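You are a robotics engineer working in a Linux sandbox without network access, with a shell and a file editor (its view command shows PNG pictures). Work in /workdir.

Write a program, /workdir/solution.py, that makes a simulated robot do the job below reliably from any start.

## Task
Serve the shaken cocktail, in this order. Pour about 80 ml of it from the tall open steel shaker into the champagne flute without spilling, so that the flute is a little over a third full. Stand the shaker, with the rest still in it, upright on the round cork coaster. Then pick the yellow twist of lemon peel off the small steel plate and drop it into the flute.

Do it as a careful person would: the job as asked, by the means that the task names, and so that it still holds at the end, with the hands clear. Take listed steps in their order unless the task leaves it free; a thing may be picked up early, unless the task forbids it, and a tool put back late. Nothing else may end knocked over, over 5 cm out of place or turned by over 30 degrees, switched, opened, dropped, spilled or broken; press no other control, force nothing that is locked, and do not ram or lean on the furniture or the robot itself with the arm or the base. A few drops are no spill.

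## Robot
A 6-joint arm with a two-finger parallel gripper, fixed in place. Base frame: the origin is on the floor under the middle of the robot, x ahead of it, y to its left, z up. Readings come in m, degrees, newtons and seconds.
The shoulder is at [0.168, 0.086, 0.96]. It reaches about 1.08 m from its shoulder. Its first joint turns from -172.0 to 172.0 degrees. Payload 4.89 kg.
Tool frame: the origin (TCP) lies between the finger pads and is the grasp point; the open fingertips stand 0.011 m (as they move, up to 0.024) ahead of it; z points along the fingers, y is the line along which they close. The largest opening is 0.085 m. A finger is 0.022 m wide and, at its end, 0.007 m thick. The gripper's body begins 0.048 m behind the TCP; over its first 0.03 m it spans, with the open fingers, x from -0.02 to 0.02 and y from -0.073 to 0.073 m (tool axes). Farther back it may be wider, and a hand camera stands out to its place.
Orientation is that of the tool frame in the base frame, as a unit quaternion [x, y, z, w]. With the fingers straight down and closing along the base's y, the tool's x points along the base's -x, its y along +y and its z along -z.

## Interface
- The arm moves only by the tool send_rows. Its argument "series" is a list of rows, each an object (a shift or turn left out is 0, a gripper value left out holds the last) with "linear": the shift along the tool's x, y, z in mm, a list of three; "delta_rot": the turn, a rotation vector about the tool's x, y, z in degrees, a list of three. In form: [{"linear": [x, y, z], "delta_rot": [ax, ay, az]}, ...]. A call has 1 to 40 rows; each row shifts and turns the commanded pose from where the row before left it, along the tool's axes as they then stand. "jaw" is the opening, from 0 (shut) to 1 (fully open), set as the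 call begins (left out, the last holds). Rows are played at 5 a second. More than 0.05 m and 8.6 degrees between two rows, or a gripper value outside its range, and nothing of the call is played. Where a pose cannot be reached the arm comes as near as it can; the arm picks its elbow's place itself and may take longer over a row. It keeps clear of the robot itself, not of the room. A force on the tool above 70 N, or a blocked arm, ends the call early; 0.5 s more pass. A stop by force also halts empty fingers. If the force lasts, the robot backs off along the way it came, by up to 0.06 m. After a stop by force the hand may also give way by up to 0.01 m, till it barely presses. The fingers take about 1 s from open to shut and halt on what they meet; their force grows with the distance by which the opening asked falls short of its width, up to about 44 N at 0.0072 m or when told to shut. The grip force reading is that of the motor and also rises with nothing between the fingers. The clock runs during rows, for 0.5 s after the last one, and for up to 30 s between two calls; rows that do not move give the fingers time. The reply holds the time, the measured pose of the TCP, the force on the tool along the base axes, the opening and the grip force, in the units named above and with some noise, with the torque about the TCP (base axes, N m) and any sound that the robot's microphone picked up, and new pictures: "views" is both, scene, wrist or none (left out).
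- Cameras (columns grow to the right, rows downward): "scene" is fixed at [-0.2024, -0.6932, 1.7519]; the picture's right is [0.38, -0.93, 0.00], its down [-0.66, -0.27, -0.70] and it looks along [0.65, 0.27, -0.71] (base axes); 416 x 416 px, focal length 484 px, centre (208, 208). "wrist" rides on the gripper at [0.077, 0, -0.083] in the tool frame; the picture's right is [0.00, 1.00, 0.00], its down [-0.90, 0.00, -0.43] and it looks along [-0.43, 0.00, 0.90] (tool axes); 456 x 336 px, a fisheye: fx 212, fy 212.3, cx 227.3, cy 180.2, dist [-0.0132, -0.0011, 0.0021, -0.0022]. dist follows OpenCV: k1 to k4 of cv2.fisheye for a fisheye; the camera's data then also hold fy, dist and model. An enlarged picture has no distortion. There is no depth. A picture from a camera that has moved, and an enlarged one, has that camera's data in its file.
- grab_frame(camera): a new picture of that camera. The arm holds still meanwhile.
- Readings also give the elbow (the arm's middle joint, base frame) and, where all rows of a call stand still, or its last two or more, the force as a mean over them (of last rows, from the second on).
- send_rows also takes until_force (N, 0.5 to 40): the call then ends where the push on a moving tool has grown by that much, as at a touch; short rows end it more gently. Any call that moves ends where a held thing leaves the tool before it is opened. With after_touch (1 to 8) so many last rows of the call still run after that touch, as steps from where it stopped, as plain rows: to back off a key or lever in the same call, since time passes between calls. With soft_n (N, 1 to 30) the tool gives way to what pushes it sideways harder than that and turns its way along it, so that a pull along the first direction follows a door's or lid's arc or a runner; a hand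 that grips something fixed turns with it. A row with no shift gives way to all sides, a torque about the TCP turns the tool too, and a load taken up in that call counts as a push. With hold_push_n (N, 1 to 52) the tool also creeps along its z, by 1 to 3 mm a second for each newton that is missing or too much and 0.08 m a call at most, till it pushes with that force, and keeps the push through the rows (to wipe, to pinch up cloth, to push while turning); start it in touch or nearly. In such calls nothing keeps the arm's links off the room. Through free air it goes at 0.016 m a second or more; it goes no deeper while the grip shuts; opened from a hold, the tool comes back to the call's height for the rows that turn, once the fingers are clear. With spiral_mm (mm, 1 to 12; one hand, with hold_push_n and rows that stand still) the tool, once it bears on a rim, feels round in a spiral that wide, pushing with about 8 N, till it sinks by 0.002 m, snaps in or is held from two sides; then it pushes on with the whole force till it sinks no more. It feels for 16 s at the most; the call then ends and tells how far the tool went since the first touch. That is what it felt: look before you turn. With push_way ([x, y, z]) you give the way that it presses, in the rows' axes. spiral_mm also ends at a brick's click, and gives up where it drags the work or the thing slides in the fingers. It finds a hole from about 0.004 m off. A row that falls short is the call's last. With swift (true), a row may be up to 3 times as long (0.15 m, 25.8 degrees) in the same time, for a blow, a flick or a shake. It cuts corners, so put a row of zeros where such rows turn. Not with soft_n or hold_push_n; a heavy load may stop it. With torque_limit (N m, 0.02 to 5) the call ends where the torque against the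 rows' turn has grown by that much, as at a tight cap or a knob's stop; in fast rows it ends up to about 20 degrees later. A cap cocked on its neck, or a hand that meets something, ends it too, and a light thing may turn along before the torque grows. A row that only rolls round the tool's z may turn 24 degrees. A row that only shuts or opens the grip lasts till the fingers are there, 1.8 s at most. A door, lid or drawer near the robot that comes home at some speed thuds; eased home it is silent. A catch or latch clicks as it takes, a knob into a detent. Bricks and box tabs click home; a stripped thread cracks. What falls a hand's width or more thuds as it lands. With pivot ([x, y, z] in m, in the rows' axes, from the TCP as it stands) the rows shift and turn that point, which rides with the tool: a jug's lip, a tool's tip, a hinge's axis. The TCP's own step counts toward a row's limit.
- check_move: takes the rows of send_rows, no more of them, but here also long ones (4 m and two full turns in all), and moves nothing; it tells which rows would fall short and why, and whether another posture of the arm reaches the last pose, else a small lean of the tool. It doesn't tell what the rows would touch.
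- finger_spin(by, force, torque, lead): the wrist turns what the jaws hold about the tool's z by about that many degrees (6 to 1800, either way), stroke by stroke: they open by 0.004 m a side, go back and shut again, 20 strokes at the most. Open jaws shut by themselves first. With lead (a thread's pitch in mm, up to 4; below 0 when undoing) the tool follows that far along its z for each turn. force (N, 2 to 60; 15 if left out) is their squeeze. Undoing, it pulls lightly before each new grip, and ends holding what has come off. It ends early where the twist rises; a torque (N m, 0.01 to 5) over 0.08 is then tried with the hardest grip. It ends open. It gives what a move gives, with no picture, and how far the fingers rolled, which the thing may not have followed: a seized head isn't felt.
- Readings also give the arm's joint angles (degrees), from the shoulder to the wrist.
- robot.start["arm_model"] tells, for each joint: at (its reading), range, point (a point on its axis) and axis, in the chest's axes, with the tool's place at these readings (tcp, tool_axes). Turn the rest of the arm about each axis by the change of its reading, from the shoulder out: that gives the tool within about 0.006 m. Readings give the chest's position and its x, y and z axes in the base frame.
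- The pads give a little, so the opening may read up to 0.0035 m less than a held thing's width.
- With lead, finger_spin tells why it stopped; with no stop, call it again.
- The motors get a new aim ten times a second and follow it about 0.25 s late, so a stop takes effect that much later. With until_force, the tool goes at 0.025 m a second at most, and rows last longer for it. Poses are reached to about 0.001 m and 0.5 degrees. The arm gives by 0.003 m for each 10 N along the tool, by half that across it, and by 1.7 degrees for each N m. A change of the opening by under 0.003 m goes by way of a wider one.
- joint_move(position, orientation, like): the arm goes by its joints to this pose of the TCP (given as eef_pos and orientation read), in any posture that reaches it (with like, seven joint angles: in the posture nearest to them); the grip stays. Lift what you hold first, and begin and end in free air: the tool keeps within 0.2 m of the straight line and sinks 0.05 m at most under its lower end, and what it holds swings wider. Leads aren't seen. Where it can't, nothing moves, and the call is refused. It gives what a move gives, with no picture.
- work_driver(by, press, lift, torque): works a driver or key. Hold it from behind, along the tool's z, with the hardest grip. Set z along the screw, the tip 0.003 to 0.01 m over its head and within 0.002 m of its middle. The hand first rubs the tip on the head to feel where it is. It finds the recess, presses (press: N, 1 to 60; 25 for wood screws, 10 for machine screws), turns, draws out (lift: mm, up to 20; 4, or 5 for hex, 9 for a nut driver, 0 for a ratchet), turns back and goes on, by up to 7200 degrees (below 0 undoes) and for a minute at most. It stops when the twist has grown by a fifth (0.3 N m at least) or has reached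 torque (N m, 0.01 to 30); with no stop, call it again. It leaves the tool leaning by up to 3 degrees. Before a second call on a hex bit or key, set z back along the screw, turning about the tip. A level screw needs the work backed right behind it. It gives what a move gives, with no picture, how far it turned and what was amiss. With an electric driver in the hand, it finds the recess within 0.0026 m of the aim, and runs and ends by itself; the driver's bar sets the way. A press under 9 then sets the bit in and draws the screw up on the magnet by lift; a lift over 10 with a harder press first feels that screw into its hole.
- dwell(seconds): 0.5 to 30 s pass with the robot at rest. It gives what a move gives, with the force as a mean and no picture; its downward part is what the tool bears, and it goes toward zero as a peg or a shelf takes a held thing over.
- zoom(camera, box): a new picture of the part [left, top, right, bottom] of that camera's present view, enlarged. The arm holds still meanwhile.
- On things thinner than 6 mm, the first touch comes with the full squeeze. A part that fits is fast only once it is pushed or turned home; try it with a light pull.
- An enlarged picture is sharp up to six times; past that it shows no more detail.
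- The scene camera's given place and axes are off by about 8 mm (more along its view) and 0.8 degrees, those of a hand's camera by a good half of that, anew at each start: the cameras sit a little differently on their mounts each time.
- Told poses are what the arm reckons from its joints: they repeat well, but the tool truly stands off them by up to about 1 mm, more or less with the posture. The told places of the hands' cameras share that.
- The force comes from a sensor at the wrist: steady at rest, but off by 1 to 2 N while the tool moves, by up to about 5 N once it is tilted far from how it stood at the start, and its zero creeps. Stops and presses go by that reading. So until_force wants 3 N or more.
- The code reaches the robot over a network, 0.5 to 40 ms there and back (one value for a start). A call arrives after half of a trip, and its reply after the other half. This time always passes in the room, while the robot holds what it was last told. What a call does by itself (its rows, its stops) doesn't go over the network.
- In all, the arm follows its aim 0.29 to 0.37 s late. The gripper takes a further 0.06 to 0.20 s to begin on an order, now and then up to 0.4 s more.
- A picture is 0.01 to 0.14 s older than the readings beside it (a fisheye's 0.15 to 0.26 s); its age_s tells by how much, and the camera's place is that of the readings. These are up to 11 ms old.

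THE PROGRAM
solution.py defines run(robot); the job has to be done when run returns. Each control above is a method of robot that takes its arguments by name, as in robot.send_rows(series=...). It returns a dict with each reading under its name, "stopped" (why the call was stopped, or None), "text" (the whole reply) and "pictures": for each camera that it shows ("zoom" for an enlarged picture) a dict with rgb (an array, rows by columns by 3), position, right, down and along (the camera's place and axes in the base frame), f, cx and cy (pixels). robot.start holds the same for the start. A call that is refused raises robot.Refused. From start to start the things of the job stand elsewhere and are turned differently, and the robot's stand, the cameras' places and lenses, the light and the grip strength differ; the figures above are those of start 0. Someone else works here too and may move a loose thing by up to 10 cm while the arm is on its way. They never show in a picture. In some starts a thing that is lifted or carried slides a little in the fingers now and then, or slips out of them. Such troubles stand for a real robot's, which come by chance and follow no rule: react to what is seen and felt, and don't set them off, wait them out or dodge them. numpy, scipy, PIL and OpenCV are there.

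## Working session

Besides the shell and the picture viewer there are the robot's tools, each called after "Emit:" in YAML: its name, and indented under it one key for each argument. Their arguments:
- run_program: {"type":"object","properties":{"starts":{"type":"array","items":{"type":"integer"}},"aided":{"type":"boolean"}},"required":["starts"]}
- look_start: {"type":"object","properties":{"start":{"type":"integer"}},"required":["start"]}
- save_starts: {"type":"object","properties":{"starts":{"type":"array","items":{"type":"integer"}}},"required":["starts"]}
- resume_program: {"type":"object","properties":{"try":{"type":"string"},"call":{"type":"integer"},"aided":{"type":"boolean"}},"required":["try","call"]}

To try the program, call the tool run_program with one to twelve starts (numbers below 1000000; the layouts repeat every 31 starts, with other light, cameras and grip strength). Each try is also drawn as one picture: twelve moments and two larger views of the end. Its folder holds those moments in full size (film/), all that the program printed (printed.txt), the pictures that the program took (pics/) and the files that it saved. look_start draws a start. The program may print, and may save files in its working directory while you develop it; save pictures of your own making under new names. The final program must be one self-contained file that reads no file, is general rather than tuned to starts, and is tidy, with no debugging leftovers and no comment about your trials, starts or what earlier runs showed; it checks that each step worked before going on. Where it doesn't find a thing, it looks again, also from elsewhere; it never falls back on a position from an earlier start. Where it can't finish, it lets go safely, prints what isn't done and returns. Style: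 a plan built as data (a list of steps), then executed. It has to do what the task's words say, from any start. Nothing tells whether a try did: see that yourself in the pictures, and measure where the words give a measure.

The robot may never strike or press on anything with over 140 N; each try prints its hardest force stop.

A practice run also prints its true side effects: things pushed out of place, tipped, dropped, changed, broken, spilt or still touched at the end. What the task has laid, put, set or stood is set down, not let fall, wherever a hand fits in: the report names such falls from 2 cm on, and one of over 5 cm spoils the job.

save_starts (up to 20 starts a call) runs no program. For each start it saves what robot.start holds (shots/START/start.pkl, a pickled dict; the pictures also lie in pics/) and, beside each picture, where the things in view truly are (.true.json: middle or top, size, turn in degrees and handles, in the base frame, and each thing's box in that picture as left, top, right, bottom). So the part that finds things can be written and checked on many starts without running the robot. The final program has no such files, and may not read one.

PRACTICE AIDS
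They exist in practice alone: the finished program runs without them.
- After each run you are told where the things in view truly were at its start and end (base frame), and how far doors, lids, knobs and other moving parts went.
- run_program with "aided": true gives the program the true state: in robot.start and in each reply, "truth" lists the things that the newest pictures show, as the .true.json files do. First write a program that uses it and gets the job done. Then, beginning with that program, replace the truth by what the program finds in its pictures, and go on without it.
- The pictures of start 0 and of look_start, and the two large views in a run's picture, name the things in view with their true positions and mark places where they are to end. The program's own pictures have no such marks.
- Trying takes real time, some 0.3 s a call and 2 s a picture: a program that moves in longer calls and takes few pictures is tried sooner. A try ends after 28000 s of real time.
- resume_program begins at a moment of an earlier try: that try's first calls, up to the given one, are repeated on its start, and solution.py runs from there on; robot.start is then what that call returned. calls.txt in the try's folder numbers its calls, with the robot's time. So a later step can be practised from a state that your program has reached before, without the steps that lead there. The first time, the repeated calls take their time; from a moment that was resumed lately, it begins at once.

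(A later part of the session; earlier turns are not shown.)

```bash
cd /workdir && ls -la . src dev && wc -l src/* && cat src/10_geometry.py src/20_arm.py
```

```text
.:
total 80
drwxr-xr-x  9 agent agent  4096 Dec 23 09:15 .
drwxr-xr-x 22 root  root   4096 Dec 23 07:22 ..
drwxr-xr-x  2 agent agent  4096 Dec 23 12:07 dev
drwxr-xr-x  2 agent agent  4096 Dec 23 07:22 pics
drwxr-xr-x 39 agent agent  4096 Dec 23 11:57 runs
drwxr-xr-x 33 agent agent  4096 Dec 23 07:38 shots
-rw-r--r--  1 agent agent 40037 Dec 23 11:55 solution.py
drwxr-xr-x  2 agent agent  4096 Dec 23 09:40 src
drwxr-xr-x  3 agent agent  4096 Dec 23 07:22 start0
drwxr-xr-x  2 agent agent  4096 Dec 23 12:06 v

dev:
total 140
drwxr-xr-x 2 agent agent 4096 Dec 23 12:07 .
drwxr-xr-x 9 agent agent 4096 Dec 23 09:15 ..
-rw-r--r-- 1 agent agent 2855 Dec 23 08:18 base.py
-rw-r--r-- 1 agent agent 1345 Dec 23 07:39 e1.py
-rw-r--r-- 1 agent agent 1139 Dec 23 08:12 e2.py
-rw-r--r-- 1 agent agent 1710 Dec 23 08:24 e3.py
-rw-r--r-- 1 agent agent 1813 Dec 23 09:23 e4.py
-rw-r--r-- 1 agent agent 2267 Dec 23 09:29 e4b.py
-rw-r--r-- 1 agent agent  722 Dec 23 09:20 e5.py
-rw-r--r-- 1 agent agent 4342 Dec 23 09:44 e6.py
-rw-r--r-- 1 agent agent 1334 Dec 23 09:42 e7.py
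-rw-r--r-- 1 agent agent 1211 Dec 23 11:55 e8.py
-rw-r--r-- 1 agent agent 2014 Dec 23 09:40 fake.py
-rw-r--r-- 1 agent agent 1788 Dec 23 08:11 feas.py
-rw-r--r-- 1 agent agent  691 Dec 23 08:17 feas2.py
-rw-r--r-- 1 agent agent  343 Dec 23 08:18 feas3.py
-rw-r--r-- 1 agent agent 1722 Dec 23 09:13 feas4.py
-rw-r--r-- 1 agent agent 3272 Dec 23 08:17 kin.py
-rw-r--r-- 1 agent agent 1810 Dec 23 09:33 lib.py
-rw-r--r-- 1 agent agent  361 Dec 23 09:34 p1.py
-rw-r--r-- 1 agent agent 1158 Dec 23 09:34 p2.py
-rw-r--r-- 1 agent agent 2566 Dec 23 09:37 p3.py
-rw-r--r-- 1 agent agent  891 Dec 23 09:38 p4.py
-rw-r--r-- 1 agent agent 1067 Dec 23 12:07 p5.py
-rw-r--r-- 1 agent agent 1106 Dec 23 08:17 prof.py
-rw-r--r-- 1 agent agent 1040 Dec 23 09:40 rec.py
-rw-r--r-- 1 agent agent  999 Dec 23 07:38 sheet.py
-rw-r--r-- 1 agent agent  897 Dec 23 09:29 show.py
-rw-r--r-- 1 agent agent  306 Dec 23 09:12 t1.py
-rw-r--r-- 1 agent agent  910 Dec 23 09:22 t2.py
-rw-r--r-- 1 agent agent  989 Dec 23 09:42 t3.py
-rw-r--r-- 1 agent agent  374 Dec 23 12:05 t4.py
-rw-r--r-- 1 agent agent  535 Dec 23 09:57 t5.py
-rw-r--r-- 1 agent agent 1843 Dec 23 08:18 world.py

src:
total 52
drwxr-xr-x 2 agent agent 4096 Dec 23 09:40 .
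drwxr-xr-x 9 agent agent 4096 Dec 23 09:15 ..
-rw-r--r-- 1 agent agent 2556 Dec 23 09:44 10_geometry.py
-rw-r--r-- 1 agent agent 7980 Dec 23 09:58 20_arm.py
-rw-r--r-- 1 agent agent 3846 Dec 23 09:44 30_hand.py
-rw-r--r-- 1 agent agent 5361 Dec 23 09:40 40_view.py
-rw-r--r-- 1 agent agent 4370 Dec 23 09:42 50_shapes.py
-rw-r--r-- 1 agent agent 9444 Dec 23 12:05 70_job.py
   82 src/10_geometry.py
  138 src/20_arm.py
   84 src/30_hand.py
  107 src/40_view.py
   82 src/50_shapes.py
  198 src/70_job.py
  691 total
"""Serve a shaken cocktail: pour it into the flute, stand the shaker on the coaster, add the twist.

Lengths are in metres and angles in degrees. A pose of the hand is an array
(x, y, z, heading, pitch, roll): the fingers point along the heading, `pitch` below the
horizontal, with the camera on their upper side.
"""
import itertools
from dataclasses import dataclass, replace

import cv2
import numpy as np
from scipy import ndimage, optimize
from scipy.spatial.transform import Rotation

UP = np.array([0.0, 0.0, 1.0])


class Setback(Exception):
    """A step did not work out; it may be tried again."""


# ---------------------------------------------------------------- geometry

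def dot(a, b):
    return (a * b).sum(-1)


def unit(v):
    return v / np.linalg.norm(v, axis=-1, keepdims=True)


def level_way(heading):
    """The horizontal unit vector of a heading."""
    a = np.radians(heading)
    return np.stack([np.cos(a), np.sin(a), np.zeros_like(a)], -1)


def wrap(angle):
    return (angle + 180.0) % 360.0 - 180.0


LEVEL_HAND = np.array([[0.0, 0.0, 1.0], [0.0, -1.0, 0.0], [1.0, 0.0, 0.0]])


def axes_of(pose):
    """The tool's axes (as columns) for one pose or an array of them."""
    pose = np.asarray(pose, float)
    turn = Rotation.from_euler("ZXY", pose.reshape(-1, 6)[:, [3, 5, 4]], degrees=True)
    return (turn.as_matrix() @ LEVEL_HAND).reshape(pose.shape[:-1] + (3, 3))


def pose_of(position, axes):
    heading, roll, pitch = Rotation.from_matrix(axes @ LEVEL_HAND).as_euler("ZXY", degrees=True)
    return np.array([*position, heading, pitch, roll])


def pose_placing(point, target, heading, pitch, roll=0.0):
    """The pose that brings a point given in the tool's frame to a target in the room."""
    heading, pitch, roll = np.broadcast_arrays(heading, pitch, roll)
    pose = np.stack([0 * heading] * 3 + [heading, pitch, roll], -1).astype(float)
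    pose[..., :3] = target - np.einsum("...ij,...j->...i", axes_of(pose), point)
    return pose


def shifted(pose, shift):
    moved = np.array(pose, float)
    moved[..., :3] += shift
    return moved


def raised(pose, height):
    return shifted(pose, np.multiply.outer(height, UP))


def between(corners, count):
    """Poses along the straight legs between corner poses, `count` to a leg."""
    corners = np.asarray(corners, float)
    t = np.arange(count)[:, None] / count
    legs = corners[..., :-1, None, :] + t * np.diff(corners, axis=-2)[..., None, :]
    return np.concatenate([legs.reshape(corners.shape[:-2] + (-1, 6)), corners[..., -1:, :]], -2)


# ---------------------------------------------------------------- the arm's shape

UPPER_ARM, FOREARM, SIDE_OFFSET, WRIST_OFFSET, HAND_LENGTH = 0.425, 0.392, 0.134, 0.1, 0.242
JOINT_RANGE = np.array([[-165, 165], [-90, 107], [18, 158], [-60, 267], [18, 146], [-170, 170]])
LINK_BALLS = (6, 3, 10, 4, 4, 6)                  # upper arm, elbow, forearm and the three links of the wrist
LINK_RADII = np.repeat([0.056, 0.062, 0.044, 0.045, 0.045, 0.043], LINK_BALLS)
LINK_BERTH = np.repeat([0.025, 0.035, 0.015, 0.015, 0.01, 0.0], LINK_BALLS)       # kept from things in addition
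HAND_BALLS = np.array(
    [[0.080, 0, -0.097, 0.024], [0.055, 0, -0.115, 0.015]]
    + [[0, side * y, z, radius] for side in (-1, 1) for y, z, radius in
       [(0.052, -0.065, 0.023), (0.055, -0.040, 0.019), (0.052, -0.018, 0.015), (0.047, 0.002, 0.013)]]
    + [[0, 0, 0.008, 0.015]])
NO_LOAD = np.zeros((0, 4))
NEAR_BASE = 0.30
MAST = [(-0.145, -0.172, 0.037, -1.0), (-0.116, -0.205, 0.12, 0.52)]      # x, y, radius, lower end; from the base


def wrist_offset(swing, pointing):
    """The arm's outward and leftward directions, and the direction of the link across its wrist."""
    out, left = level_way(swing), level_way(swing + 90)
    return out, left, unit(dot(pointing, out)[..., None] * UP - pointing[..., 2:] * out)


def stance_of(base, pose):
    """Poses as (swing of the arm, reach and height of the forearm's end, heading off the arm, pitch, roll)."""
    pointing = axes_of(pose)[..., 2]
    wrist = pose[..., :3] - HAND_LENGTH * pointing - base
    span = np.maximum(np.hypot(wrist[..., 0], wrist[..., 1]), SIDE_OFFSET)
    swing = np.degrees(np.arctan2(wrist[..., 1], wrist[..., 0]) - np.arcsin(SIDE_OFFSET / span))
    out, _, offset = wrist_offset(swing, pointing)
    knuckle = wrist - WRIST_OFFSET * offset
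    return np.stack([swing, dot(knuckle, out), knuckle[..., 2], (pose[..., 3] - swing) % 360,
                     pose[..., 4], pose[..., 5]], -1)


def pose_from(base, stance):
    pose = stance.copy()
    pose[..., 3] += stance[..., 0]
    pointing = axes_of(pose)[..., 2]
    out, left, offset = wrist_offset(stance[..., 0], pointing)
    pose[..., :3] = (base + stance[..., 1:2] * out + stance[..., 2:3] * UP + SIDE_OFFSET * left
                     + WRIST_OFFSET * offset + HAND_LENGTH * pointing)
    return pose


def posture(base, pose):
    """Joint angles for poses, elbow up, and the centres of the balls that cover the arm's links."""
    axes = axes_of(pose)
    x, z = axes[..., 0], axes[..., 2]
    swing, far, high = np.moveaxis(stance_of(base, pose)[..., :3], -1, 0)
    out, left, offset = wrist_offset(swing, z)
    wrist = pose[..., :3] - HAND_LENGTH * z - base
    lean = np.arctan2(offset[..., 2], dot(offset, out))
    bend = np.arccos(np.clip((far ** 2 + high ** 2 - UPPER_ARM ** 2 - FOREARM ** 2) / (2 * UPPER_ARM * FOREARM), -1, 1))
    lift = np.arctan2(far, high) - np.arctan2(FOREARM * np.sin(bend), UPPER_ARM + FOREARM * np.cos(bend))
    joints = np.degrees(np.stack([
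        np.radians(swing), lift, bend, lean + lift + bend, np.arccos(np.clip(dot(z, left), -1, 1)),
        np.arctan2(dot(x, np.cross(offset, z)), -dot(x, offset))], -1))
    elbow = UPPER_ARM * (np.sin(lift)[..., None] * out + np.cos(lift)[..., None] * UP)
    knuckle = far[..., None] * out + high[..., None] * UP
    links = [(0.4 * elbow + 0.138 * left, elbow + 0.138 * left), (elbow + 0.165 * left, elbow + 0.015 * left),
             (elbow + 0.007 * left, knuckle + 0.007 * left), (knuckle - 0.015 * left, knuckle + 0.127 * left),
             (wrist - 0.115 * offset, wrist), (wrist - 0.02 * z, wrist + 0.15 * z)]
    centres = [a + t * (b - a) for (a, b), count in zip(links, LINK_BALLS) for t in np.linspace(0, 1, count)]
    return joints, base + np.stack(centres, -2)


def cylinder_gap(x, y, beyond_end, radius):
    return np.hypot(np.maximum(np.hypot(x, y) - radius, 0), np.maximum(beyond_end, 0))


@dataclass
class Room:
    """What the arm has to keep clear of: a level surface and upright cylinders (x, y, radius, top)."""
    base: np.ndarray
    surface: float
    cylinders: list

    def margins(self, poses, load=NO_LOAD):
        """For each pose: the gap to the room, and the slack to the robot's own limits and body."""
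        poses = np.asarray(poses, float)
        joints, centres = posture(self.base, poses)
        balls = np.vstack([HAND_BALLS, load])
        hand = poses[..., None, :3] + balls[:, :3] @ np.swapaxes(axes_of(poses), -1, -2)
        own = np.linalg.norm(hand[..., :, None, :] - centres[..., None, 2:19:2, :], axis=-1)
        own = (own - balls[:, 3, None] - LINK_RADII[2:19:2]).min((-1, -2)) - 0.003
        centres, radii = np.concatenate([centres, hand], -2), np.concatenate([LINK_RADII, balls[:, 3]])
        local = centres - self.base
        travel_left = np.minimum(joints - JOINT_RANGE[:, 0], JOINT_RANGE[:, 1] - joints).min(-1)
        slack = np.minimum(own, 0.002 * travel_left)
        slack[..., 1:][np.abs(np.diff(joints, axis=-2)).max(-1) > 90] = -1.0
        x, y, z = np.moveaxis(centres, -1, 0)
        gap = np.where(np.hypot(local[..., 0], local[..., 1]) > NEAR_BASE, z - self.surface, 1.0)
        for cx, cy, radius, top in self.cylinders:
            gap = np.minimum(gap, cylinder_gap(x - cx, y - cy, z - top, radius))
        gap[..., :len(LINK_BERTH)] -= LINK_BERTH
        for cx, cy, radius, end in MAST:
            gap = np.minimum(gap, cylinder_gap(local[..., 0] - cx, local[..., 1] - cy, end - local[..., 2], radius))
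        return (gap - radii).min(-1), slack

    def clearance(self, paths, load=NO_LOAD):
        """The smallest gap along each path of poses; -1 where the arm cannot follow it."""
        gap, slack = self.margins(paths, load)
        return np.where(slack > 0, gap, -1.0).min(-1)

    def route(self, start, goal, load, random):
        """The poses of a short way with room to spare from start to goal, or None."""
        count = 100
        end_gaps, end_slacks = self.margins([[start], [goal]], load)
        best, lowest = None, np.inf
        for spread in (0.0, 0.5, 1.0, 1.0, 1.5, 1.5):
            corners = np.tile(np.array([start, start, start, goal, goal], float), (count, 1, 1))
            ceiling = max(start[2], goal[2]) + random.uniform(-0.05, 0.2, count)
            for i in (1, 3):
                corners[:, i, 2] = np.maximum(corners[:, i, 2], ceiling * (random.random(count) < 0.7))
                corners[:, i, :3] += spread * random.normal(0, 0.02, (count, 3))
            stances = stance_of(self.base, corners)
            stances[:, 1, 0] += spread * random.normal(0, 12, count) * (random.random(count) < 0.3)
            stances[:, 2] = (stances[:, 1] + stances[:, 3]) / 2
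            stances[:, 2, :4] += spread * random.normal(0, [8, 0.07, 0.06, 20], (count, 4))
            if not len(load):
                stances[:, 2, 4] += (90 - stances[:, 2, 4]) * random.uniform(0, 1.5 * min(spread, 1), count)
            stances[:, 1:4, 1] = np.minimum(stances[:, 1:4, 1], np.sqrt(np.maximum(0.8 ** 2 - stances[:, 1:4, 2] ** 2, 0)))
            poses = pose_from(self.base, between(stances, 14))
            gaps, slacks = self.margins(poses, load)
            steps = np.linalg.norm(np.diff(poses, axis=1, prepend=poses[:, :1]) * [1, 1, 1, 0.003, 0.003, 0.003], axis=-1)
            gone = np.cumsum(steps, axis=1)
            eased = 0.1 * np.maximum(np.stack([gone, gone[:, -1:] - gone], -1) - 0.05, 0) - 0.003
            fine = ((gaps >= np.minimum((end_gaps[:, 0] + eased).min(-1), 0.015))
                    & (slacks >= np.minimum((end_slacks[:, 0] + eased).min(-1), 0.0))).all(1)
            cost = np.where(fine, (steps * (1 + 60 * np.exp(-gaps / 0.015))).sum(1), np.inf)
            if cost.min() < lowest:
                best, lowest, gap = poses[cost.argmin()], cost.min(), gaps[cost.argmin()].min()
            if best is not None and gap > min(0.04, end_gaps.min() - 0.005):
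                break
        return best
```

```bash
cd /workdir && cat src/30_hand.py src/40_view.py src/50_shapes.py
```

```text
# ---------------------------------------------------------------- moving the hand

FULL_OPENING = 0.085
ROWS_PER_CALL = 40


class Hand:
    """Sends moves to the robot and keeps the commanded pose and the latest readings."""

    def __init__(self, robot):
        self.robot = robot
        self.reading = robot.start
        self.aim = self.measured()
        self.at_rest = True
        self.random = np.random.default_rng(0)

    def measured(self):
        return pose_of(self.reading["eef_pos"], Rotation.from_quat(self.reading["orientation"]).as_matrix())

    def rows_through(self, poses):
        poses = np.vstack([self.aim, poses])
        axes = axes_of(poses)
        shifts = np.einsum("nji,nj->ni", axes[:-1], np.diff(poses[:, :3], axis=0)) * 1000
        turns = Rotation.from_matrix(np.swapaxes(axes[:-1], 1, 2) @ axes[1:]).as_rotvec(degrees=True)
        return [{"linear": s.tolist(), "delta_rot": t.tolist()} for s, t in zip(shifts, turns)]

    def play(self, poses, **options):
        """Goes through the poses, one to a row; gives the reason if the robot stopped early."""
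        for first in range(0, len(poses), ROWS_PER_CALL):
            part = poses[first:first + ROWS_PER_CALL]
            self.reading = self.robot.send_rows(series=self.rows_through(part), **options)
            self.aim, self.at_rest = np.array(part[-1]), False
            if self.reading["stopped"]:
                self.aim = self.measured()
                return self.reading["stopped"]
        return None

    def wait(self, seconds=0.8):
        self.reading, self.at_rest = self.robot.dwell(seconds=seconds), True

    def move(self, *corners, speed=0.2, turn_rate=35.0):
        """Goes smoothly along straight legs through the corner poses."""
        corners = np.vstack([self.aim, *corners])
        corners[:, 3] = np.unwrap(corners[:, 3], period=360)
        legs = np.diff(corners, axis=0)
        seconds = np.maximum(np.linalg.norm(legs[:, :3], axis=1) / speed, np.linalg.norm(legs[:, 3:], axis=1) / turn_rate)
        clock = np.concatenate([[0], np.cumsum(seconds + 1e-6)])
        count = int(np.ceil(5 * clock[-1])) + 3
        pace = np.minimum(np.minimum(np.arange(1, count + 1), np.arange(count, 0, -1)), 4)
        times = np.cumsum(pace) / pace.sum() * clock[-1]
        poses = np.column_stack([np.interp(times, clock, column) for column in corners.T])
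        stopped = self.play(np.vstack([poses, poses[-1]]))
        if stopped:
            raise Setback(stopped)
        if np.linalg.norm(self.measured()[:3] - self.aim[:3]) > 0.01:
            self.aim = self.measured()
            raise Setback("the arm fell short of its pose")

    def can_follow(self, poses):
        """Asks the robot whether it reaches all of a way."""
        kept = np.unique(np.linspace(0, len(poses) - 1, ROWS_PER_CALL).round().astype(int))
        return "fall short" not in self.robot.check_move(series=self.rows_through(poses[kept]))["text"]

    def find_way(self, room, goal, load=NO_LOAD, then=()):
        """A free way to the goal from which the arm can also go on through the poses `then`, or None."""
        for _ in range(2):
            way = room.route(self.aim, goal, load, self.random)
            if way is None or self.can_follow(np.vstack([way[1:], *then])):
                return way
        return None

    def travel(self, room, goals, load=NO_LOAD, **pace):
        """Goes to the first of the goals that has a free way."""
        for goal in goals[:12]:
            way = self.find_way(room, goal, load)
            if way is not None:
                return self.move(way[1:], **pace)
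        raise Setback("no free way for the arm")

    def set_opening(self, width, rows=6):
        self.play([self.aim] * rows, jaw=float(np.clip(width / FULL_OPENING, 0, 1)))
        return self.reading["opening"]


# ---------------------------------------------------------------- pictures

@dataclass
class View:
    """A picture with its camera: place, axes (right, down, along as columns) and lens."""
    rgb: np.ndarray
    position: np.ndarray
    axes: np.ndarray
    focal: np.ndarray
    centre: np.ndarray
    fisheye: np.ndarray = None
    tool: np.ndarray = None

    @classmethod
    def of(cls, picture, tool=None):
        axes = Rotation.from_matrix(np.column_stack([picture[k] for k in ("right", "down", "along")])).as_matrix()
        return cls(picture["rgb"], np.array(picture["position"], float), axes,
                   np.array([picture["f"], picture.get("fy", picture["f"])]), np.array([picture["cx"], picture["cy"]]),
                   picture["dist"] if picture.get("model") == "fisheye" else None, tool)

    @property
    def size(self):
        return np.array(self.rgb.shape[1::-1])

    def project(self, points):
        """Pixel (column, row) of points; those behind the camera land far outside the picture."""
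        local = (points - self.position) @ self.axes
        flat = local[..., :2] / np.maximum(local[..., 2:], 1e-4)
        if self.fisheye is not None:
            slope = np.linalg.norm(flat, axis=-1, keepdims=True) + 1e-9
            angle = np.arctan(slope)
            flat = flat / slope * angle * np.polyval([*self.fisheye[::-1], 1.0], angle ** 2)
        return flat * self.focal + self.centre

    def inside(self, pixels, margin=2):
        return ((pixels > margin) & (pixels < self.size - 1 - margin)).all(-1)

    def on_plane(self, pixels, height):
        """Where the rays through pixels of an undistorted picture meet a level plane."""
        flat = (pixels - self.centre) / self.focal
        rays = np.concatenate([flat, np.ones_like(flat[..., :1])], -1) @ self.axes.T
        return self.position + rays * (height - self.position[2]) / np.minimum(rays[..., 2:], -1e-3)

    def corrected(self, error):
        """The view after a shift and a turn (six numbers) in the frame that carries the camera."""
        frame = np.eye(3) if self.tool is None else axes_of(self.tool)
        turn = Rotation.from_rotvec(frame @ error[3:]).as_matrix()
        return replace(self, position=self.position + frame @ error[:3], axes=turn @ self.axes)


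def sample(image, pixels):
    """Bilinear values of an image at an array of pixels."""
    flat = pixels.reshape(-1, 2).astype(np.float32)
    padded = np.pad(flat, ((0, -len(flat) % 512), (0, 0))).reshape(-1, 512, 2)
    values = cv2.remap(image, padded, None, cv2.INTER_LINEAR)
    return values.reshape((-1,) + image.shape[2:])[:len(flat)].reshape(pixels.shape[:-1] + image.shape[2:])


AHEAD = np.array([[228.0, 130.0]])                      # where in the hand camera's picture to look
ASIDE = np.array([[85.0, 85.0], [370.0, 85.0]])         # the same with the shaker in the way


class Eye:
    """The hand camera, with what is known about the error of its mount."""

    def __init__(self, hand):
        self.hand = hand
        self.error = np.zeros(6)
        view, axes = View.of(hand.robot.start["pictures"]["wrist"]), axes_of(hand.aim)
        self.mount = replace(view, position=(view.position - hand.aim[:3]) @ axes, axes=axes.T @ view.axes)

    def at(self, pose):
        """The camera as it would stand at a pose of the hand."""
        axes = axes_of(pose)
        return replace(self.mount, position=pose[:3] + axes @ self.mount.position, axes=axes @ self.mount.axes,
                       tool=pose).corrected(self.error)

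    def take(self, control, **arguments):
        if not self.hand.at_rest:
            self.hand.wait()
        picture = next(iter(control(camera="wrist", **arguments)["pictures"].values()))
        return View.of(picture, self.hand.measured()).corrected(self.error)

    def frame(self):
        return self.take(self.hand.robot.grab_frame)

    def enlarge(self, pixel, half):
        """An enlarged square part of the picture, round a pixel."""
        half = np.clip(half, 38, self.mount.size.min() / 2)
        column, row = np.clip(pixel, half, self.mount.size - half)
        box = [float(edge) for edge in (column - half, row - half, column + half, row + half)]
        return self.take(self.hand.robot.zoom, box=box)

    def close_up(self, point, radius):
        """An enlarged picture of the ball of this radius round a point."""
        whole = self.at(self.hand.aim)
        return self.enlarge(whole.project(point), whole.focal[0] * np.arctan2(radius, np.linalg.norm(point - whole.position)))

    def poses_facing(self, point, heading, pitch, distance, pixels):
        """Poses from which a point shows at one of these pixels, those nearest to the wish first."""
        grid = np.meshgrid(np.arange(-180, 180, 10), [-16, -8, 0, 8, 16], [0.85, 1.0, 1.15, 1.3, 1.5], range(len(pixels)))
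        turn, tip, scale, which = (values.ravel() for values in grid)
        flat = (pixels - self.mount.centre) / self.mount.focal
        angle = np.linalg.norm(flat, axis=1, keepdims=True)
        sights = np.hstack([flat / angle * np.sin(angle), np.cos(angle)]) @ self.mount.axes.T
        poses = pose_placing(self.mount.position + distance * scale[:, None] * sights[which], point, heading + turn, pitch + tip)
        return poses[np.argsort((turn / 40) ** 2 + (tip / 10) ** 2 + (np.log(scale) / 0.2) ** 2)]
# ---------------------------------------------------------------- round things in pictures

@dataclass(frozen=True)
class Shape:
    """An upright round thing: its rims and the outline of its wall, as (radius, height) in millimetres."""
    name: str
    rims: tuple
    wall: tuple = ()

    @property
    def radius(self):
        return max(r for r, _ in self.rims + self.wall) / 1000

    @property
    def height(self):
        return max(h for _, h in self.rims + self.wall) / 1000

    @property
    def cylinders(self):
        """Radius and top of a few cylinders that together hold the thing."""
        corners = self.rims + self.wall
        return [(r / 1000, h / 1000 + 0.004) for r, h in corners if not any(a > r - 1 and b > h for a, b in corners)]

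    def outline(self, foot, eye, count=24):
        """Points and tangents of the lines that the thing shows to an eye, and which of them are seen."""
        toward = eye - foot
        span = np.hypot(toward[..., 0], toward[..., 1])[..., None]
        facing = np.arctan2(toward[..., 1], toward[..., 0])[..., None]
        parts = []
        for r, h in np.array(self.rims) / 1000:
            angle = facing + np.linspace(0, 2 * np.pi, count, endpoint=False)
            parts.append((r, h, angle, np.ones(angle.shape, bool), None))
        if self.wall:
            wall = np.array(self.wall) / 1000
            length = np.concatenate([[0], np.cumsum(np.linalg.norm(np.diff(wall, axis=0), axis=1))])
            marks = np.linspace(0, length[-1], count // 2 + 1)
            r, h = (np.interp(marks, length, column) for column in wall.T)
            r, h, slope = (r[1:] + r[:-1]) / 2, (h[1:] + h[:-1]) / 2, np.diff(r) / np.diff(h)
            cosine = (r + slope * (toward[..., 2:] - h)) / (span + 1e-6)
            for side in (-1, 1):
                parts.append((r, h, facing + side * np.arccos(np.clip(cosine, -1, 1)), np.abs(cosine) < 1, slope))
            angle = facing + np.linspace(-1.1, 1.1, count // 3)
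            parts.append((*wall[0], angle, np.broadcast_to(cosine[..., :1] < 0.5, angle.shape), None))
        points, tangents = [], []
        for r, h, angle, _, slope in parts:
            cos, sin, zero = np.cos(angle), np.sin(angle), np.zeros_like(angle)
            points.append(foot[..., None, :] + np.stack([r * cos, r * sin, zero + h], -1))
            tangents.append(np.stack([-sin, cos, zero], -1) if slope is None else
                            unit(np.cross(np.stack([cos, sin, zero - slope], -1), points[-1] - eye)))
        return np.concatenate(points, -2), np.concatenate(tangents, -2), np.concatenate([p[3] for p in parts], -1)


SHAKER = Shape("shaker", ((46.3, 175),), ((33, 1), (32.5, 20), (40.5, 166)))
FLUTE = Shape("flute", ((21, 142.5),), ((15, 1), (20.5, 8), (24.5, 22), (26.7, 50), (25.5, 90), (21.5, 143)))
COASTER = Shape("coaster", ((50, 4),))
PLATE = Shape("plate", ((61.5, 11), (44, 2)))
BOTTLE = Shape("bottle", ((19, 228),), ((45, 2), (45.5, 155), (38, 175), (15, 190), (13, 200), (13, 218)))
JIGGER = Shape("jigger", ((25.5, 76),), ((24, 0), (9, 32), (25.5, 76)))
PAIL = Shape("pail", ((69, 99),), ((56, 1), (69, 99)))


def line_map(rgb, blur=1.0):
    """For each pixel, how clearly a sharp line runs through it, as a vector at twice the angle of its normal."""
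    tone = np.sqrt(rgb.astype(np.float32) + 4)
    tone = cv2.GaussianBlur(tone, (0, 0), 0.7) - cv2.GaussianBlur(tone, (0, 0), 2.0)
    across, down = cv2.Sobel(tone, cv2.CV_32F, 1, 0), cv2.Sobel(tone, cv2.CV_32F, 0, 1)
    moments = np.dstack([dot(across, across) - dot(down, down), 2 * dot(across, down), dot(across, across) + dot(down, down)])
    moments = cv2.GaussianBlur(moments, (0, 0), blur)
    return moments[..., :2] / (moments[..., 2:] + GRAIN * np.median(moments[..., 2]) + 1e-6)


GRAIN = 3.0


def match(view, lines, shape, feet):
    """How well the picture shows the shape at each foot point (-1 to 1), and the share of it that is in view."""
    points, tangents, seen = shape.outline(feet, view.position)
    pixels = view.project(points)
    way = unit(view.project(points + 0.001 * tangents) - pixels + 1e-9)
    doubled = np.stack([way[..., 1] ** 2 - way[..., 0] ** 2, -2 * way[..., 0] * way[..., 1]], -1)
    shown = seen & view.inside(pixels)
    return (dot(sample(lines, pixels), doubled) * shown).sum(-1) / seen.sum(-1), shown.sum(-1) / seen.sum(-1)
```

```bash
cd /workdir && cat src/70_job.py dev/rec.py dev/e6.py
```

```text
# ---------------------------------------------------------------- the job

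HEADINGS = np.arange(-180.0, 180.0, 5.0)
GRASP_HEIGHT = 0.11
GRASP_PITCHES = (28.0, 32.0, 36.0)                              # a flat hand reaches deepest round the shaker
CARRY_HEIGHT = 0.165                                            # of the shaker's foot: over the flute's rim
RISES = (CARRY_HEIGHT, 0.11, 0.06)
COASTER_TOP = 0.006
LIP_RADIUS, LIP_BEFORE_AXIS, LIP_OVER_MOUTH = 0.046, 0.008, 0.012
HOVER_TILT = 68.0
FINGERTIP = 0.023                                               # beyond the TCP, when nearly shut
DROP_PITCH = 30.0


def options(*ranges):
    """All combinations of the values, as rows; those with early values of the later ranges come first."""
    return np.array([row[::-1] for row in itertools.product(*ranges[::-1])], float)


@dataclass
class Grip:
    """How the shaker sits in the hand: its rim's middle in the tool's frame, and the pitch that holds it upright."""
    rim: np.ndarray
    upright: float

    @property
    def axis(self):
        return level_way(self.upright)[[0, 2, 1]] * [1, 1, -1]

    @property
    def lip(self):
        return self.rim + LIP_RADIUS * np.cross(self.axis, [0, 1, 0])

    def at_height(self, height):
        return self.rim + (height - SHAKER.height) * self.axis

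    @property
    def load(self):
        return np.array([[*self.at_height(h), r] for h, r in [(0.02, 0.04), (0.065, 0.04), (0.11, 0.043), (0.16, 0.05)]])


class Bartender:
    def __init__(self, robot):
        self.hand = Hand(robot)
        self.eye = Eye(self.hand)
        self.base = np.array(robot.start["chest position"]) + robot.start["arm_model"]["point"][0]
        self.surface = 0.92
        self.places = {}
        self.grip = None

    @property
    def load(self):
        return NO_LOAD if self.grip is None else self.grip.load

    def room(self, without=None):
        return Room(self.base, self.surface, [(*foot[:2], radius, foot[2] + top) for shape, foot in self.places.items()
                                              if shape is not without for radius, top in shape.cylinders])

    def pace(self):
        return {} if self.grip is None else {"speed": 0.12, "turn_rate": 25.0}

    def go_and_face(self, room, point, heading, pitch, distance):
        """Goes to where the hand camera has a free view of a point."""
        poses = self.eye.poses_facing(point, heading, pitch, distance, AHEAD if self.grip is None else ASIDE)
        self.hand.travel(room, poses[room.clearance(poses[:, None], self.load) > 0.025][::3], self.load, **self.pace())

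    def choices(self, path, options, target):
        """The options (heading, ...) for which a path to the target is free, the roomiest and handiest first."""
        paths = path(*options.T)
        gaps = replace(self.room(without=target), surface=self.surface - 0.06).clearance(between(paths, 5), self.load)
        turn = (stance_of(self.base, paths[:, 0]) - stance_of(self.base, self.hand.aim))[:, 3]
        cost = 10 * np.exp(-gaps / 0.015) + np.abs(turn) / 200 + 0.4 * (np.arange(len(options)) // np.unique(options[:, 0]).size)
        order = [i for i in np.argsort(cost) if gaps[i] > 0.005]
        if not order:
            raise Setback(f"no room for the hand at the {target.name}")
        return options[order]

    def begin(self, path, options, target):
        """Travels to the beginning of the path with the best of the options, and gives that option."""
        for option in self.choices(path, options, target)[:24:2]:
            corners = path(*option)
            way = self.hand.find_way(self.room(), corners[0], self.load, then=[between(corners, 4)])
            if way is not None:
                self.hand.move(way[1:], **self.pace())
                return option
        raise Setback(f"no free way to the {target.name}")

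    # ------------------------------------------------------------ the shaker

    def grasp_path(self, heading, rise, pitch):
        beyond = np.multiply.outer((pitch - GRASP_PITCHES[0]) * 0.0009, UP)       # keeps the palm off the wall
        middle = self.places[SHAKER] + GRASP_HEIGHT * UP
        before, grasp = (pose_placing(beyond + back * UP, middle, heading, pitch) for back in (0.075, 0))
        return np.stack([raised(before, rise - 0.04), before, grasp, raised(grasp, rise)], -2)

    def pick_up_shaker(self):
        self.hand.set_opening(FULL_OPENING)
        option = self.begin(self.grasp_path, options(HEADINGS, RISES), SHAKER)
        for corner, speed in [(1, 0.12), (2, 0.06)]:
            self.confirm(SHAKER)
            self.hand.move(self.grasp_path(*option)[corner], speed=speed)
        if not 0.068 < self.hand.set_opening(0, rows=8) < 0.081:
            raise Setback("the fingers missed the shaker")
        lifted = self.grasp_path(*option)[3]
        del self.places[SHAKER]
        self.hand.move(lifted, speed=0.08)
        self.measure_grip()

    def pour_pose(self, heading, tilt, lowered):
        """The shaker's lip over the flute: close over its mouth, or so high that the whole shaker clears it."""
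        high = CARRY_HEIGHT + SHAKER.height * np.cos(np.radians(tilt + 4.5))
        lip = (self.places[FLUTE] - LIP_BEFORE_AXIS * level_way(heading)
               + (FLUTE.height + LIP_OVER_MOUTH if lowered else high) * UP)
        return pose_placing(self.grip.lip, lip, heading, self.grip.upright + tilt)

    def pour_path(self, heading):
        stages = [(30, False), (50, False), (HOVER_TILT, False), (HOVER_TILT + 4, True), (90, True)]
        return np.stack([self.pour_pose(heading, *stage) for stage in stages], -2)

    def glance_at(self, shape, heading):
        self.go_and_face(self.room(), self.places[shape] + shape.height / 2 * UP, heading, self.grip.upright + 30, 0.36)
        self.confirm(shape)

    def pour(self):
        self.glance_at(FLUTE, self.choices(self.pour_path, options(HEADINGS), FLUTE)[0, 0])
        heading, = self.begin(self.pour_path, options(HEADINGS), FLUTE)
        self.hand.move(self.pour_path(heading)[1:3], speed=0.1, turn_rate=14)
        self.measure_grip()
        self.confirm_mouth()
        self.hand.move(self.pour_path(heading)[3], speed=0.04, turn_rate=4)
        self.dose(heading)
        self.hand.move(self.pour_pose(heading, HOVER_TILT, True), turn_rate=10)
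        self.hand.wait(2.0)
        self.hand.move(self.pour_path(heading)[2::-1], speed=0.1, turn_rate=14)

    def stand_path(self, heading, rise):
        down = pose_placing(self.grip.at_height(0), self.places[COASTER] + COASTER_TOP * UP, heading, self.grip.upright)
        back = shifted(down, -0.075 * axes_of(down)[..., 2])
        return np.stack([raised(down, rise), raised(down, 0.03), back, raised(back, rise - 0.04)], -2)

    def touch_down(self, depth):
        """Lowers the hand until it meets something, by `depth` at the most."""
        steps = np.arange(0.001, depth, 0.001)
        return self.hand.play(raised(np.tile(self.hand.aim, (len(steps), 1)), -steps), until_force=4)

    def stand_shaker(self):
        self.glance_at(COASTER, self.choices(self.stand_path, options(HEADINGS, RISES), COASTER)[0, 0])
        option = self.begin(self.stand_path, options(HEADINGS, RISES), COASTER)
        self.measure_grip()
        path = self.stand_path(*option)
        self.hand.move(raised(path[1], -0.018), speed=0.08)
        self.note(self.touch_down(0.024), raised(path[1], -0.03))
        self.hand.set_opening(FULL_OPENING, rows=8)
        self.grip = None
        self.places[SHAKER] = self.places[COASTER] + COASTER_TOP * UP
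        self.hand.move(path[2], speed=0.06)
        self.confirm(SHAKER)
        self.hand.move(path[3], speed=0.12)
        self.confirm(SHAKER)

    # ------------------------------------------------------------ the twist

    def twist_path(self, turn, pitch):
        middle, heading = self.twist
        touch = pose_placing(np.array([0, 0, FINGERTIP - 0.004]), middle, heading + turn, pitch)
        return np.stack([raised(touch, 0.07), raised(touch, 0.012)], -2)

    def pick_up_twist(self):
        self.go_and_face(self.room(), self.twist[0], self.twist[1], 70, 0.28)
        self.confirm_twist()
        self.hand.set_opening(0.046)
        option = self.begin(self.twist_path, options([0, 180], [90, 80, 100, 70, 110]), PLATE)
        self.confirm_twist()
        above, near = self.twist_path(*option)
        self.hand.move(near, speed=0.08)
        self.note(self.touch_down(0.026), raised(near, -0.012))
        self.hand.move(raised(self.hand.measured(), 0.004))
        self.note(self.hand.set_opening(0.021, rows=8), raised(near, -0.012))
        self.hand.move(above, speed=0.08)
        self.measure_twist()

    def drop_path(self, heading):
        mouth = self.places[FLUTE] + (FLUTE.height + 0.016) * UP
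        drop = pose_placing(self.twist_in_hand, mouth, heading, DROP_PITCH)
        return np.stack([shifted(drop, rise * UP - back * level_way(heading)) for rise, back in [(0.10, 0.10), (0.03, 0.035), (0, 0)]], -2)

    def drop_twist(self):
        heading, = self.begin(self.drop_path, options(HEADINGS), FLUTE)
        for corner in (1, 2):
            self.confirm(FLUTE)
            self.hand.move(self.drop_path(heading)[corner], speed=0.06)
        self.measure_twist()
        self.hand.set_opening(0.05, rows=10)
        self.measure_twist()
        self.hand.move(self.drop_path(heading)[1::-1], speed=0.08)
        self.confirm(FLUTE)


# ---- development recorder
import pickle, time, traceback
LOG=[]; TRUTH={}; TAG=['']
def _truth(reply):
    for t in reply.get('truth') or []: TRUTH[t['name']]=t
def _log(hand,camera,reply,err=None):
    _truth(reply); r=hand.reading
    LOG.append(dict(cam=camera,pic=next(iter(reply['pictures'].values())),tool=hand.measured() if camera=='wrist' else None,aim=hand.aim.copy(),err=err,truth=reply.get('truth'),tag=TAG[0],clock=reply.get('clock',r['clock']),opening=r['opening'],grip_force=r['grip_force']))
_take=Eye.take
def _rec(self,control,**k):
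    def c(**kk):
        reply=control(**kk); _log(self.hand,'wrist',reply,self.error.copy()); return reply
    return _take(self,c,**k)
Eye.take=_rec
def scene_zoom(hand,point,half):
    v=View.of(hand.robot.start['pictures']['scene']); c,r=np.clip(v.project(point),half,416-half)
    _log(hand,'scene',hand.robot.zoom(camera='scene',box=[float(x) for x in (c-half,r-half,c+half,r+half)]))
def dump(robot,**k): pickle.dump(dict(start=dict(robot.start),log=LOG,**k),open('log.pkl','wb'))
NAMES={SHAKER:'cocktail shaker',FLUTE:'champagne flute',COASTER:'coaster'}
class Aided(Bartender):
    def true(self,sh): return np.array([*TRUTH[NAMES[sh]]['centre'][:2],0.92])
    def begin(self,path,opts,target):
        o=super().begin(path,opts,target); g=self.room(without=target).clearance(between(path(*o),5),self.load)
        print('BEGIN',o.round(2).tolist(),round(g*1e3),end='|'); return o
    def note(self,x,pose): print(TAG[0],'note',str(x)[:40],'dz %.1f'%(1e3*(self.hand.measured()[2]-pose[2])),'F',self.hand.reading['grip_force'],end='|')
    def survey(self):
        _truth(self.hand.robot.start)
        tw=TRUTH['lemon twist']; Rz=Rotation.from_euler('z',tw['yaw'],degrees=True).as_matrix()[:2,:2]
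        f=lambda x,y: np.append(np.array(tw['centre'][:2])+Rz@(np.array([x,y])-[0.568,-0.659]),0.92)
        self.places={sh:self.true(sh) for sh in NAMES}
        self.places.update({BOTTLE:f(.174,-.428),JIGGER:f(.381,-.495),PLATE:f(.57,-.66),PAIL:f(.81,-.45),Shape('tray',((154,125),)):f(-.162,-.598),Shape('far',((90,320),)):f(.99,-.45)})
        self.twist=(np.array(tw['centre']),tw['yaw'])
        ctr=np.median([self.places[s] for s in (SHAKER,COASTER,PLATE,BOTTLE,JIGGER)],0)+0.05*UP
        rho=np.degrees(np.arctan2(*(ctr-self.base)[1::-1])); high=Room(self.base,0.92+0.25,[])
        for n,(dh,pitch) in enumerate([(-100,52),(180,70),(100,52)]):
            TAG[0]=f'survey{n}'
            self.go_and_face(high,ctr+0.03*level_way(rho),rho+dh,pitch,0.5)
            for px in [(c,r) for r in (62,180) for c in (110,228,346)]: self.eye.enlarge(np.array(px),62)
    def confirm(self,sh):
        self.eye.close_up(self.places[sh]+sh.height/2*UP,max(sh.height/2,sh.radius)+0.03)
        if sh is SHAKER: self.eye.frame()
        p=self.true(sh); d=np.linalg.norm(p[:2]-self.places[sh][:2])
        if d>0.004: print(TAG[0],'MOVED',sh.name,round(d,3),self.hand.reading['clock'],end='|')
        self.places[sh][:2]=p[:2]
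        if d>0.02: raise Setback('moved')
    def confirm_mouth(self):
        self.eye.enlarge(np.array([228,50]),50)
        d=np.linalg.norm(self.true(FLUTE)-self.places[FLUTE])
        if d>0.004: print('MOVED flute at hover',d); self.places[FLUTE]=self.true(FLUTE); raise Setback('moved')
    def measure_grip(self):
        self.eye.frame(); t=TRUTH['cocktail shaker']; p=self.hand.measured(); A=axes_of(p)
        c=(np.array(t['centre'])-p[:3])@A; up=p[4]-t['tilt'] if p[4]>50 else GRASP_PITCH
        g=Grip(np.zeros(3),up); g.rim=c*[1,0,1]+0.088*g.axis; self.grip=g
        print(TAG[0],'grip',(c*1e3).round().astype(int),round(up,1),t['tilt'],self.hand.reading['opening'],end='|')
    def dose(self,heading):
        for tilt in [76,78,80,81.3,82.3,82.3]:
            TAG[0]=f'pour{tilt}'
            self.hand.move(self.pour_pose(heading,tilt,True),turn_rate=2); self.hand.wait(2.5)
            self.eye.enlarge(np.array([228,50]),50); scene_zoom(self.hand,self.places[FLUTE]+0.07*UP,45)
        self.eye.frame()
    def confirm_twist(self):
        self.eye.close_up(self.twist[0],0.07); t=TRUTH['lemon twist']; d=np.linalg.norm(np.array(t['centre'])-self.twist[0])
        self.twist=(np.array(t['centre']),t['yaw'])
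        if d>0.004: print(TAG[0],'MOVED twist',round(d,3),end='|')
        if d>0.02: raise Setback('moved')
    def measure_twist(self):
        p=self.hand.measured(); A=axes_of(p); self.eye.close_up(p[:3]+0.02*A[:,2],0.035); t=TRUTH['lemon twist']
        print(TAG[0],'twist',((np.array(t['centre'])-p[:3])@A*1e3).round().astype(int),self.hand.reading['opening'],end='|')
        self.twist_in_hand=np.array([0,0,0.020])
    def final(self):
        self.go_and_face(self.room(),self.places[FLUTE]+0.07*UP,self.hand.aim[3],60,0.3); self.confirm(FLUTE); scene_zoom(self.hand,self.places[FLUTE]+0.07*UP,45)
def run(robot):
    try:
        b=Aided(robot)
        for name in ['survey','pick_up_shaker','pour','stand_shaker','pick_up_twist','drop_twist','final']:
            for k in range(3):
                TAG[0]=name
                try: getattr(b,name)(); break
                except Setback as e:
                    print('SETBACK',name,str(e)[:150],b.hand.reading['clock'],end='|')
                    if str(e)!='moved': scene_zoom(b.hand,b.hand.aim[:3],100); b.eye.frame(); return
    except Exception: traceback.print_exc()
    finally: dump(robot)
```

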